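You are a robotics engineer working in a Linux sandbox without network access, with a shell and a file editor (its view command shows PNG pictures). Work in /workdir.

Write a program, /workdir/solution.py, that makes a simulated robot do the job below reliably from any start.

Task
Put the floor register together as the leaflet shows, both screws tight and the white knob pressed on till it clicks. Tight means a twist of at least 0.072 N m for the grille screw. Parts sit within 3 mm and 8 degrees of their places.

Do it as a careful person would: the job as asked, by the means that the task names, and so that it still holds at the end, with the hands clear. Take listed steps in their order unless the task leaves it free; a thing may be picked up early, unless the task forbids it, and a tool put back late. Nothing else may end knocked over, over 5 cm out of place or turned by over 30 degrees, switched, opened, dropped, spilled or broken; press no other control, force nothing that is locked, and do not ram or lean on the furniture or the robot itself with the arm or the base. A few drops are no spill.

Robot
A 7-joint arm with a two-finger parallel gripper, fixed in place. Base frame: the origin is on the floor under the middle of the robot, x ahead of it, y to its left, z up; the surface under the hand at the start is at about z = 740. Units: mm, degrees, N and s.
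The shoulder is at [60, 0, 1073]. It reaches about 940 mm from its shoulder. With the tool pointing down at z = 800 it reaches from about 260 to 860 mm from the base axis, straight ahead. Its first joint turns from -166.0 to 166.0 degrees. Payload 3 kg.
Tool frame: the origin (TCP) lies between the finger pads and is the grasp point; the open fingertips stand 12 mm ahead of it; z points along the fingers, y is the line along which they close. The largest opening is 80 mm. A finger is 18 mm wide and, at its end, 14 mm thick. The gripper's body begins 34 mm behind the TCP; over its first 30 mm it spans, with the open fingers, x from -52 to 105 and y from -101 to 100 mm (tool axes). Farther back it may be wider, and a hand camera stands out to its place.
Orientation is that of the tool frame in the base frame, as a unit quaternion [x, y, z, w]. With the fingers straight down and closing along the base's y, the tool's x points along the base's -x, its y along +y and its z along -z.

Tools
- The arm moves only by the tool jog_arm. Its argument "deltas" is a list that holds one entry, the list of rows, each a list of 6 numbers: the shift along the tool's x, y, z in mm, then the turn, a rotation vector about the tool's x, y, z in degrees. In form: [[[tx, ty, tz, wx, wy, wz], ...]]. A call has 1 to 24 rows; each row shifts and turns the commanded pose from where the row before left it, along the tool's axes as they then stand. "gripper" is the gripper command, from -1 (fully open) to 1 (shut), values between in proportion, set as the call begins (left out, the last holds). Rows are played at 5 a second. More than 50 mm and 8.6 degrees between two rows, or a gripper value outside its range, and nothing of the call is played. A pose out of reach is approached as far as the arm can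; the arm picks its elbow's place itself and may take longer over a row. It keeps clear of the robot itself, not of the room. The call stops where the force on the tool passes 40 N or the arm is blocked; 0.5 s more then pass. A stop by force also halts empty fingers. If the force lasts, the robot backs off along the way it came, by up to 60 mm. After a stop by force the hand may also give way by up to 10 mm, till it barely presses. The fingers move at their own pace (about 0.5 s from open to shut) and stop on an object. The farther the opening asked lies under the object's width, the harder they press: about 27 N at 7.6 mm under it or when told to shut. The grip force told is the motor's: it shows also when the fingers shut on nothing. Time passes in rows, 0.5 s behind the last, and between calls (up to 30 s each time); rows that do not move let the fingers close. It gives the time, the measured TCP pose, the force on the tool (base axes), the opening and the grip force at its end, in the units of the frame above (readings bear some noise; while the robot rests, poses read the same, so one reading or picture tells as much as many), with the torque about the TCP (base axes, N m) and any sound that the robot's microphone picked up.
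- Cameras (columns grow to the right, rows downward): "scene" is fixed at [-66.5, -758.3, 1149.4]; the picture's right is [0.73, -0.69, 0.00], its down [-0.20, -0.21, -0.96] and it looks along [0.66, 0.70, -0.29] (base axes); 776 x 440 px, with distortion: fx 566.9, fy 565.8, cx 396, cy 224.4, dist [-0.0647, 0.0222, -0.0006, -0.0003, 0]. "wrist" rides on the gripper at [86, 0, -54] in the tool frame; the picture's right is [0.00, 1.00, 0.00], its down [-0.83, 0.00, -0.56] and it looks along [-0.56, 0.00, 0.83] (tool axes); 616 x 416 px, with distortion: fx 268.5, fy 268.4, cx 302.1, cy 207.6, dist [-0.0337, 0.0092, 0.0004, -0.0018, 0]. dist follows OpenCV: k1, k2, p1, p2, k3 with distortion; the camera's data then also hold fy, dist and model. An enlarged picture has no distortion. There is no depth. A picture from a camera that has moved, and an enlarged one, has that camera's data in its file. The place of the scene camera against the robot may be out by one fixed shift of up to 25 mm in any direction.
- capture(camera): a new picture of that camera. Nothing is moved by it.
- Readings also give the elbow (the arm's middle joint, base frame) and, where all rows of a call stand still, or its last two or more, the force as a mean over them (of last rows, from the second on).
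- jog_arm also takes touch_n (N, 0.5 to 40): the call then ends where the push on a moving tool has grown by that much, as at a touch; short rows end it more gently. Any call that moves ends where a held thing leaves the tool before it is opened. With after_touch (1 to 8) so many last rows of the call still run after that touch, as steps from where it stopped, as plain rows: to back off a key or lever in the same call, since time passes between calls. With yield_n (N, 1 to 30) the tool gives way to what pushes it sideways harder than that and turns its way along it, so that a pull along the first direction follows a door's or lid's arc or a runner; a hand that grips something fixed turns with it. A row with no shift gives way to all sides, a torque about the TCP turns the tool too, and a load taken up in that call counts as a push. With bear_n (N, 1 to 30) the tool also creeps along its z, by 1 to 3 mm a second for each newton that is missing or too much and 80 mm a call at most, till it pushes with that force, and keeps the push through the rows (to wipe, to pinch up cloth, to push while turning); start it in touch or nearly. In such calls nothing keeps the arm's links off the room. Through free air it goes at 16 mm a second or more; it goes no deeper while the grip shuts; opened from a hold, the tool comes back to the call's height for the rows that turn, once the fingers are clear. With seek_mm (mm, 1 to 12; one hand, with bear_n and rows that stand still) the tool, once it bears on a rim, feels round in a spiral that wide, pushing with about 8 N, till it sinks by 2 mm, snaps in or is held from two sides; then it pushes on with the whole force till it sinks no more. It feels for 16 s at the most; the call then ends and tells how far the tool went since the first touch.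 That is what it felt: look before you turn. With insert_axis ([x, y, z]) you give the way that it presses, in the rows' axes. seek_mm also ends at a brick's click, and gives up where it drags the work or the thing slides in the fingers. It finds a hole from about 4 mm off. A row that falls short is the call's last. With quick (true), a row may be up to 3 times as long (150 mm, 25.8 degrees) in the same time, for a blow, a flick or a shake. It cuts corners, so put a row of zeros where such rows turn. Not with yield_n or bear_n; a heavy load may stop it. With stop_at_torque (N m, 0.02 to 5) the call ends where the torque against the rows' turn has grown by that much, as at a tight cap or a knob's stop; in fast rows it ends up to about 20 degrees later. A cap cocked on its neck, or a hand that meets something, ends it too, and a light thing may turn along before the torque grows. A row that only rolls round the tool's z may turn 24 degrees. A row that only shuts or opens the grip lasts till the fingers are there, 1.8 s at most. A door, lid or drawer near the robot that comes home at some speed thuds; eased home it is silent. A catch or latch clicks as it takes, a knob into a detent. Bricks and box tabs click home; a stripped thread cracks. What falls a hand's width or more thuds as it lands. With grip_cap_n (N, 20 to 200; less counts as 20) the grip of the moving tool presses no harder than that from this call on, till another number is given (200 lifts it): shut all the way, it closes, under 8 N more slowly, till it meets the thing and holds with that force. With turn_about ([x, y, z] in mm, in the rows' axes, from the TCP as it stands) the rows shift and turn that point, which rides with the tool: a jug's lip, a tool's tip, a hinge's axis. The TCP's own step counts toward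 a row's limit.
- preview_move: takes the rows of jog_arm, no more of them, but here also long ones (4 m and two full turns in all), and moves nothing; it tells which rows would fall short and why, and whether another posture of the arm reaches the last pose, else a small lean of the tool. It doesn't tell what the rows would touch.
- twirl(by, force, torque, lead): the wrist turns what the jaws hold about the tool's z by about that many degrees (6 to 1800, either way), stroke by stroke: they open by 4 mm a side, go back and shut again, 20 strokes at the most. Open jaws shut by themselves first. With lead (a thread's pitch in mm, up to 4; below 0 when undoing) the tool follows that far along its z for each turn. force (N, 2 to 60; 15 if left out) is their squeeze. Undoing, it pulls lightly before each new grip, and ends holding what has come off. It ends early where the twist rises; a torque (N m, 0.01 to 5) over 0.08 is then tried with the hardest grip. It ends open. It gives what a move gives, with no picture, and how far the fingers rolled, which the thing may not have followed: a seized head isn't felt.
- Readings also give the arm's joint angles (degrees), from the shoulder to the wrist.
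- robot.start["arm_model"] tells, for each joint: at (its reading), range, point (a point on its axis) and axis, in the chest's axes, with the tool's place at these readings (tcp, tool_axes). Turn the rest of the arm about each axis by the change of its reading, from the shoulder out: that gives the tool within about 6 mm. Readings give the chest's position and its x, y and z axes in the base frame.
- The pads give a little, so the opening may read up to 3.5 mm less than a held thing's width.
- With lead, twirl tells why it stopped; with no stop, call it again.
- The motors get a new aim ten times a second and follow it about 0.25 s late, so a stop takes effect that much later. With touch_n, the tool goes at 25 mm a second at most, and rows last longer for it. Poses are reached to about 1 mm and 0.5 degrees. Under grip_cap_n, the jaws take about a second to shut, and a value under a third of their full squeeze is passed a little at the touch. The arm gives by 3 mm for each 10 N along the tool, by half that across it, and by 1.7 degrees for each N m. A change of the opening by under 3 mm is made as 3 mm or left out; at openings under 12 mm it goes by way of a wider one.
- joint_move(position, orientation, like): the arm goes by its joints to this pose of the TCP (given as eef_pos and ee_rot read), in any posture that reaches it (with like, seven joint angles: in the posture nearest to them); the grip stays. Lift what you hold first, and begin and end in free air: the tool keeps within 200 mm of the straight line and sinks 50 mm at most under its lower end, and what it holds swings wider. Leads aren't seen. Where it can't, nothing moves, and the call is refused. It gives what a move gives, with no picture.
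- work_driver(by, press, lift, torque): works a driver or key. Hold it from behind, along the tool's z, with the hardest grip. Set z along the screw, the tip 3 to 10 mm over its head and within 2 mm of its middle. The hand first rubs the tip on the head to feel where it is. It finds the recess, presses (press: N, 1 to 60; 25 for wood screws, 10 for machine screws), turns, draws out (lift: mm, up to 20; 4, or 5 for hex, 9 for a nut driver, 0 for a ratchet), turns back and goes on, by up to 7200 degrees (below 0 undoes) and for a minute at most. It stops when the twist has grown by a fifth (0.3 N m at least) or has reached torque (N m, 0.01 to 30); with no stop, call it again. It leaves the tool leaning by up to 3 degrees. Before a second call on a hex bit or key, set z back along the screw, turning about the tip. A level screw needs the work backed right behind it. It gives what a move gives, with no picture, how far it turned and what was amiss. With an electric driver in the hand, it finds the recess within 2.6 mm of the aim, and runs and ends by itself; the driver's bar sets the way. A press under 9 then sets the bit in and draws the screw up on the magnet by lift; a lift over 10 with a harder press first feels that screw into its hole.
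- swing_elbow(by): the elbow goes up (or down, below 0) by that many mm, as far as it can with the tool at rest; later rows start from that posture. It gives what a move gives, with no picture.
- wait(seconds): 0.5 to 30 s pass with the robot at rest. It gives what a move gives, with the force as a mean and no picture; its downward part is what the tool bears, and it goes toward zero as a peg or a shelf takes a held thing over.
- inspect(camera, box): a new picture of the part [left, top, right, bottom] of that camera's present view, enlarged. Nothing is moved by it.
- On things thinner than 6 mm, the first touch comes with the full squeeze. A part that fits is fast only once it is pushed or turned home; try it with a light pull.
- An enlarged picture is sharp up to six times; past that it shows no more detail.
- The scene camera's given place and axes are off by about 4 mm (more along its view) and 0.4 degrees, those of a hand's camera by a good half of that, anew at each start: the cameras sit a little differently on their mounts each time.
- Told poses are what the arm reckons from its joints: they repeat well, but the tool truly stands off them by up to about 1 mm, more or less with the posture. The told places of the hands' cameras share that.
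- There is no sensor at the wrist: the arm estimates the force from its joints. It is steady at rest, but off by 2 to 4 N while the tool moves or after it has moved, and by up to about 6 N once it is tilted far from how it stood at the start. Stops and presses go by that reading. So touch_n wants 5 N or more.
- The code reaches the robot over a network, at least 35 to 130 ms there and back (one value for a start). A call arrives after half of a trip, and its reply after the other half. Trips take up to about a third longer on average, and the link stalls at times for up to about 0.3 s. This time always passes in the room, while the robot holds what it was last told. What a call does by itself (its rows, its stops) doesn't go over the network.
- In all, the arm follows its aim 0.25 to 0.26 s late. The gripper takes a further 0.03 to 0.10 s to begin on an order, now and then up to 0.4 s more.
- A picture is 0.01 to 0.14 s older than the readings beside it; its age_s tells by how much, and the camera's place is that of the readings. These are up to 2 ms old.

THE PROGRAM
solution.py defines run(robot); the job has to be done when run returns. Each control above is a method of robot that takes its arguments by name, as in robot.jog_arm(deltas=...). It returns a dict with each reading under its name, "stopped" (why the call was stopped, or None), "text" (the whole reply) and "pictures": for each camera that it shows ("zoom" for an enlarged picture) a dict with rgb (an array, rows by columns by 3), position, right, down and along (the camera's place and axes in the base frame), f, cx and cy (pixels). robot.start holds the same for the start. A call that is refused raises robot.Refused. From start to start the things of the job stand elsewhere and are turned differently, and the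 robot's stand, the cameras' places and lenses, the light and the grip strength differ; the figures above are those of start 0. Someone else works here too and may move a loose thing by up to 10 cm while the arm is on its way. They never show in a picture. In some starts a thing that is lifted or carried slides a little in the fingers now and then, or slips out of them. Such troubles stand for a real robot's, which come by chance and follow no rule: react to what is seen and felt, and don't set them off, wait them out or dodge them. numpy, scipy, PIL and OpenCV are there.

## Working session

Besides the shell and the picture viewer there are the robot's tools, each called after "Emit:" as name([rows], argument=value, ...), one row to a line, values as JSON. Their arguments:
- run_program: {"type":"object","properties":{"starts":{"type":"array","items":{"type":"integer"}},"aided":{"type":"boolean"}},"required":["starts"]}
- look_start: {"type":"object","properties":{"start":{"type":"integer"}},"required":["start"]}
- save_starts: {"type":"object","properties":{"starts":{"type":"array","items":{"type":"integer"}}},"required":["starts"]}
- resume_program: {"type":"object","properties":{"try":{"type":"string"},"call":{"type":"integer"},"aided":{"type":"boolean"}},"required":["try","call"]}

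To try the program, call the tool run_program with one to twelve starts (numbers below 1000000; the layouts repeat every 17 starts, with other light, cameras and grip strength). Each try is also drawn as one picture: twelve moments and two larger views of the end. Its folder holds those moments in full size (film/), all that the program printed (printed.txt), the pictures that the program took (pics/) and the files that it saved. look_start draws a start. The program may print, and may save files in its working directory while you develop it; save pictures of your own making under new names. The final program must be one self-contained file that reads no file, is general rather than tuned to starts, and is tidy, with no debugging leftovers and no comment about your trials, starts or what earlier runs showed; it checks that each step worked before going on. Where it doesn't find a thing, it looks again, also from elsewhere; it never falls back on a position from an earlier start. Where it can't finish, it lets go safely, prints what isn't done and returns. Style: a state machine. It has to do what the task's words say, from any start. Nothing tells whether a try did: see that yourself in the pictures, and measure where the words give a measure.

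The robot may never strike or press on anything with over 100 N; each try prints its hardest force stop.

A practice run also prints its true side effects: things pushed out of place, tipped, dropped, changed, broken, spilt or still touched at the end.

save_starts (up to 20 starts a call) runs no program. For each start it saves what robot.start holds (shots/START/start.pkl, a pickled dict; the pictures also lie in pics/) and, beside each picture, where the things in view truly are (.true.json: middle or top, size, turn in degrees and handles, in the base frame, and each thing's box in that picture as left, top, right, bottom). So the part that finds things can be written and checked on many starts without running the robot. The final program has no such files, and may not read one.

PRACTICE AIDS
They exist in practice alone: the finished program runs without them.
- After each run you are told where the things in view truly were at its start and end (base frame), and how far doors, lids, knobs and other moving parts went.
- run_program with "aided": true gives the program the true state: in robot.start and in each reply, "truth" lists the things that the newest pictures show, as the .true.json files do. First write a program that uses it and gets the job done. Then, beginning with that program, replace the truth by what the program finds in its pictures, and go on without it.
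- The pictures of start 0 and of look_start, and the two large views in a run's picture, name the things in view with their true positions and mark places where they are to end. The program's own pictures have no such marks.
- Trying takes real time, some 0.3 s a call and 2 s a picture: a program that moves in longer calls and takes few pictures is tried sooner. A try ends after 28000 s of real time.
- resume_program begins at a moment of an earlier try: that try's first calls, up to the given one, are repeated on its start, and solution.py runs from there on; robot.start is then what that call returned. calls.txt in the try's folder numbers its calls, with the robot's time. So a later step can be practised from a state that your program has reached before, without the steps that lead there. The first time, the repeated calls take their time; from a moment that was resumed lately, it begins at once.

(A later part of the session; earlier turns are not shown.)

View /workdir/tmp/a.png

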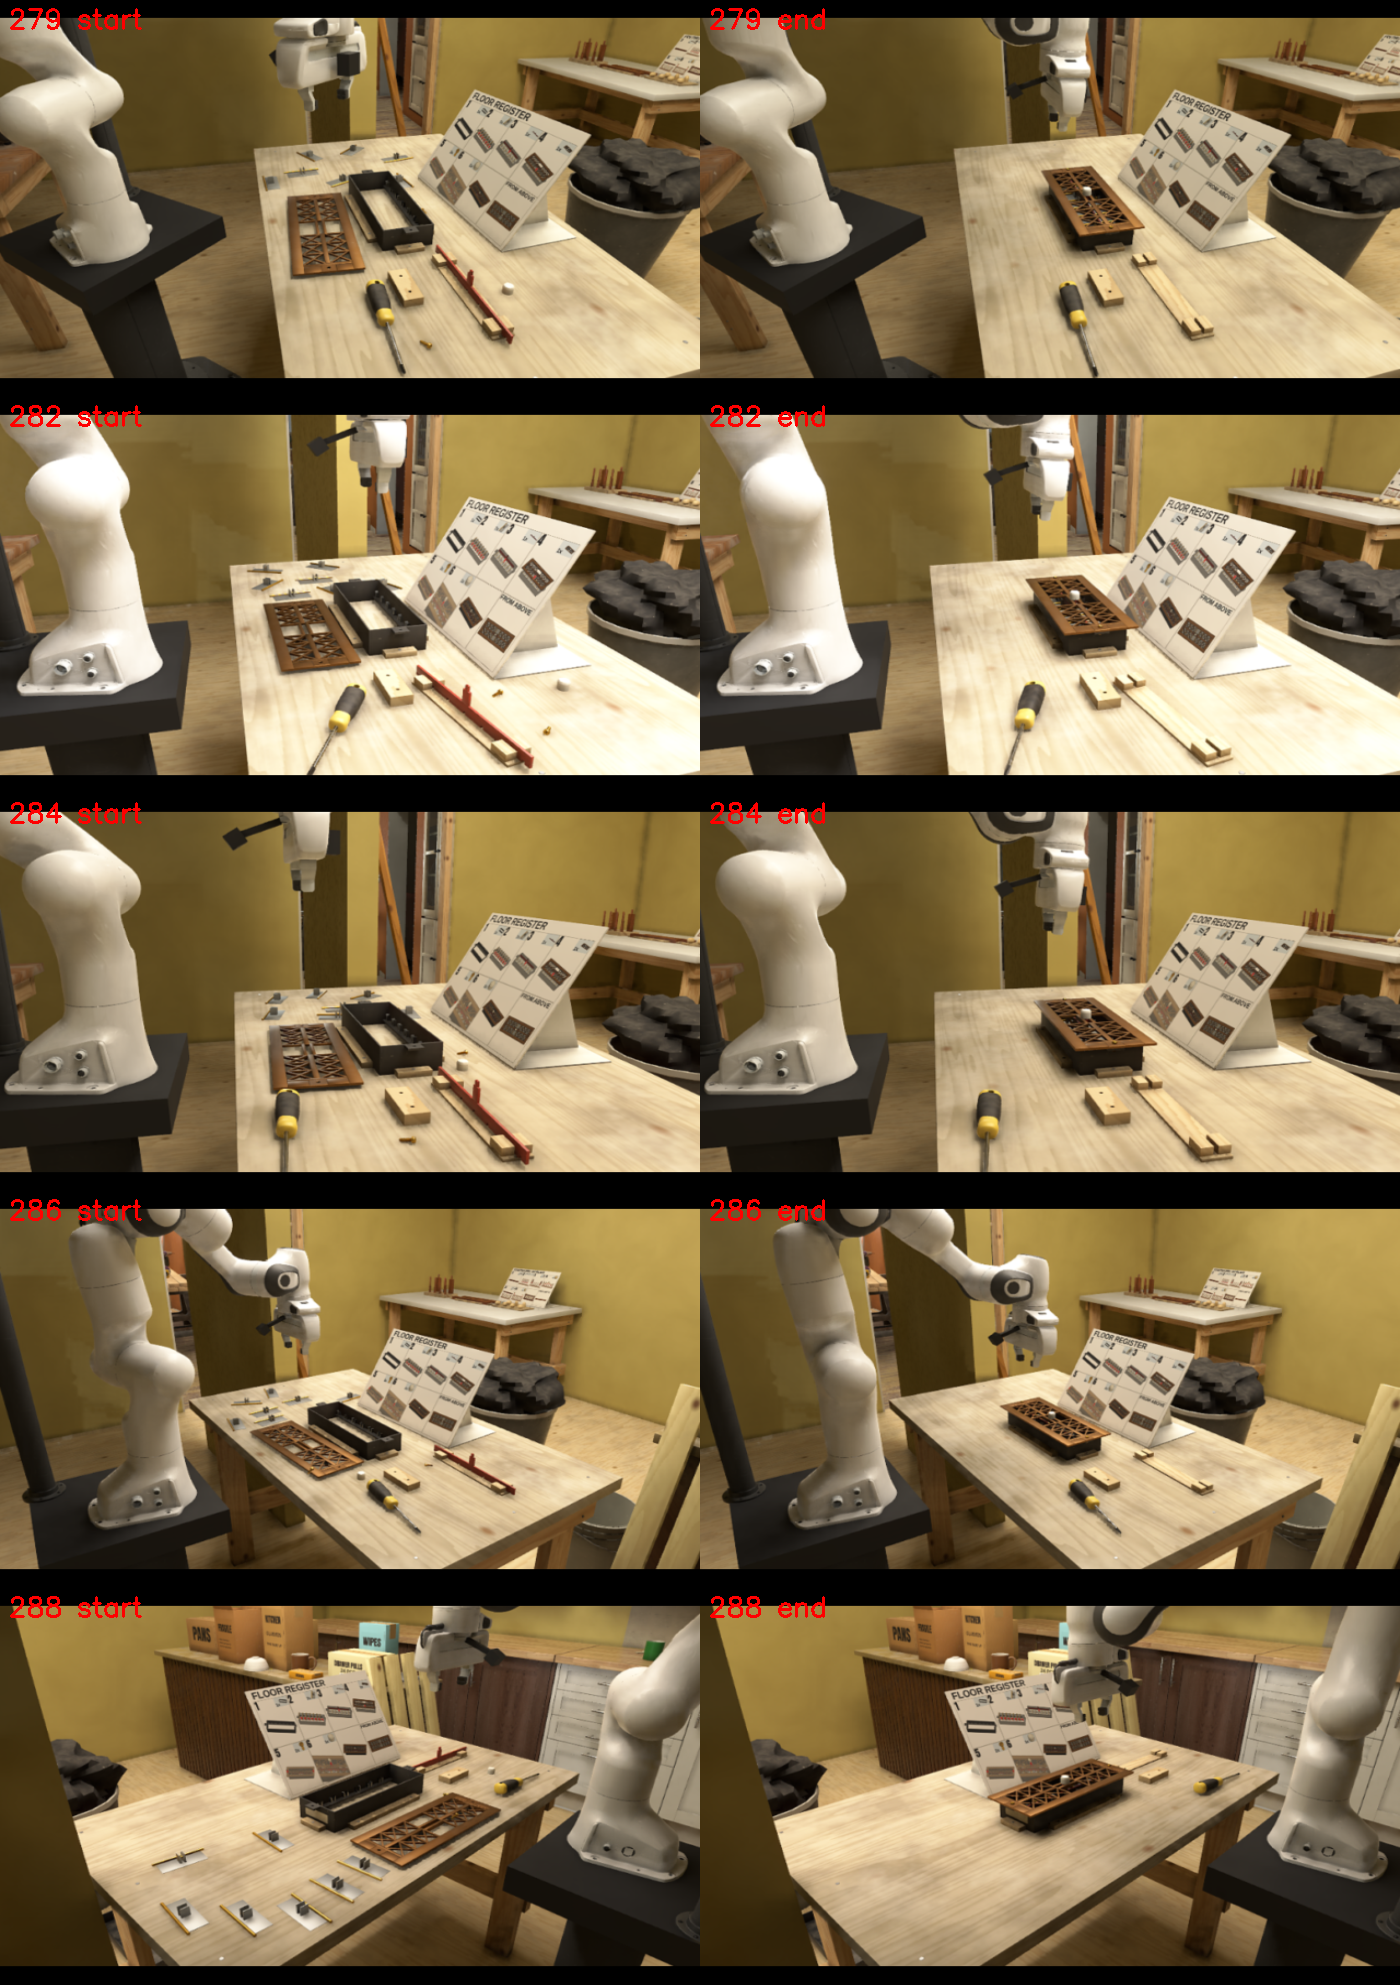

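View /workdir/tmp/b.png

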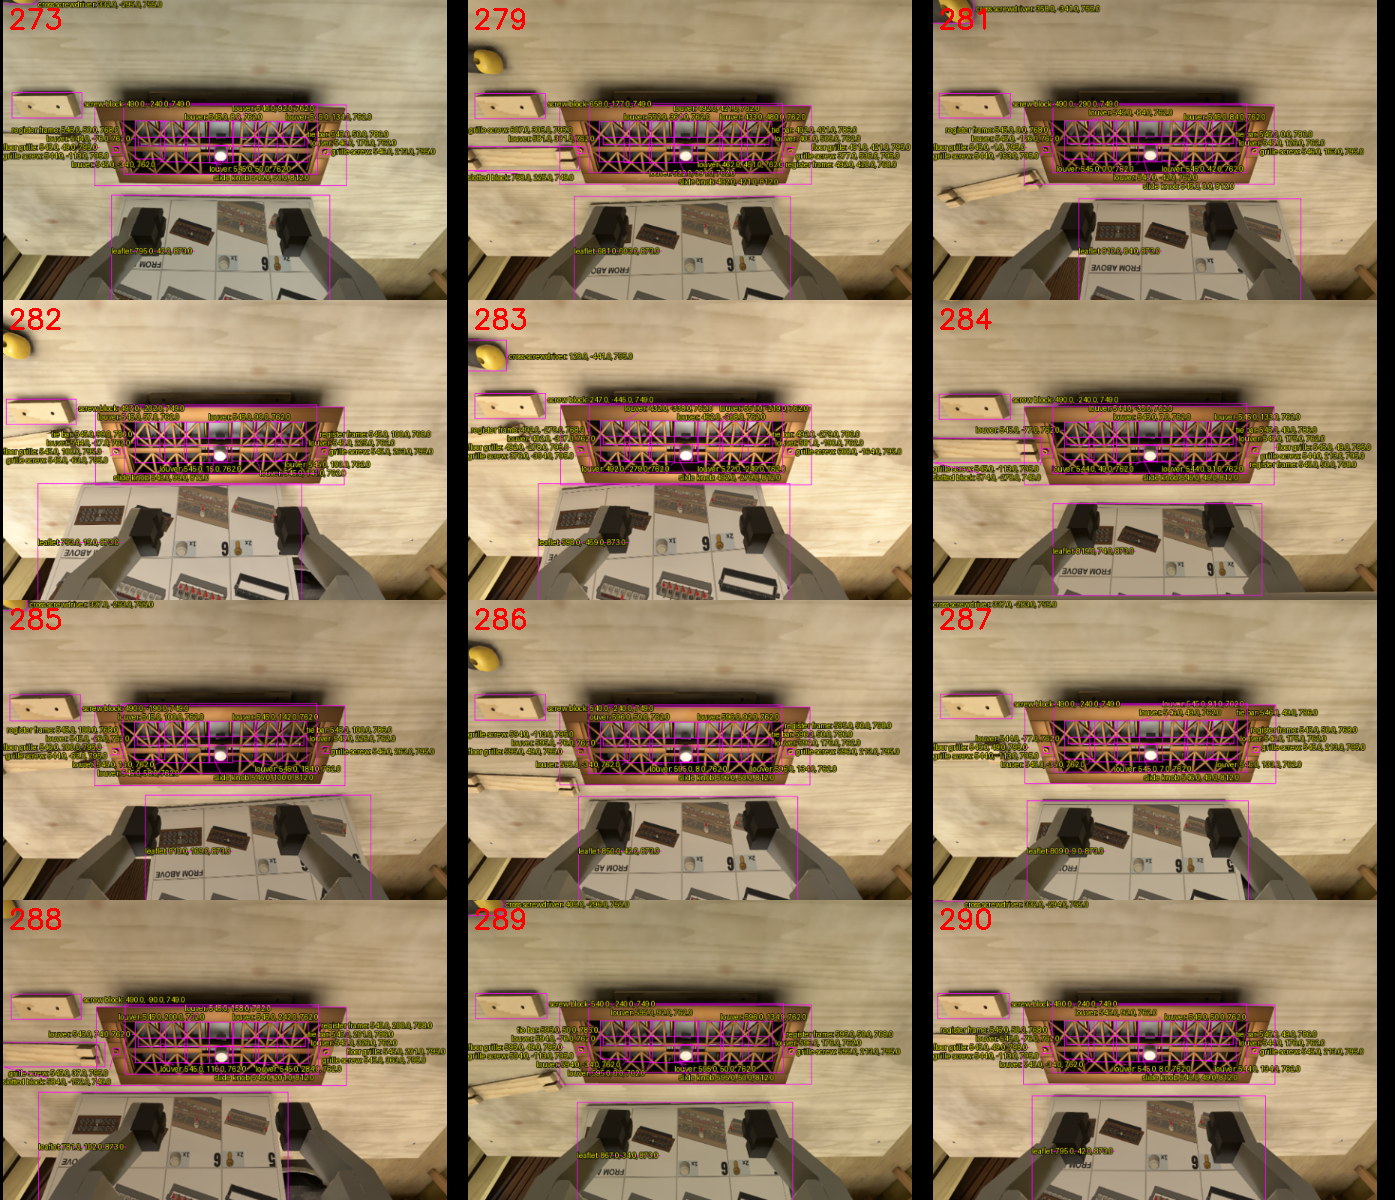

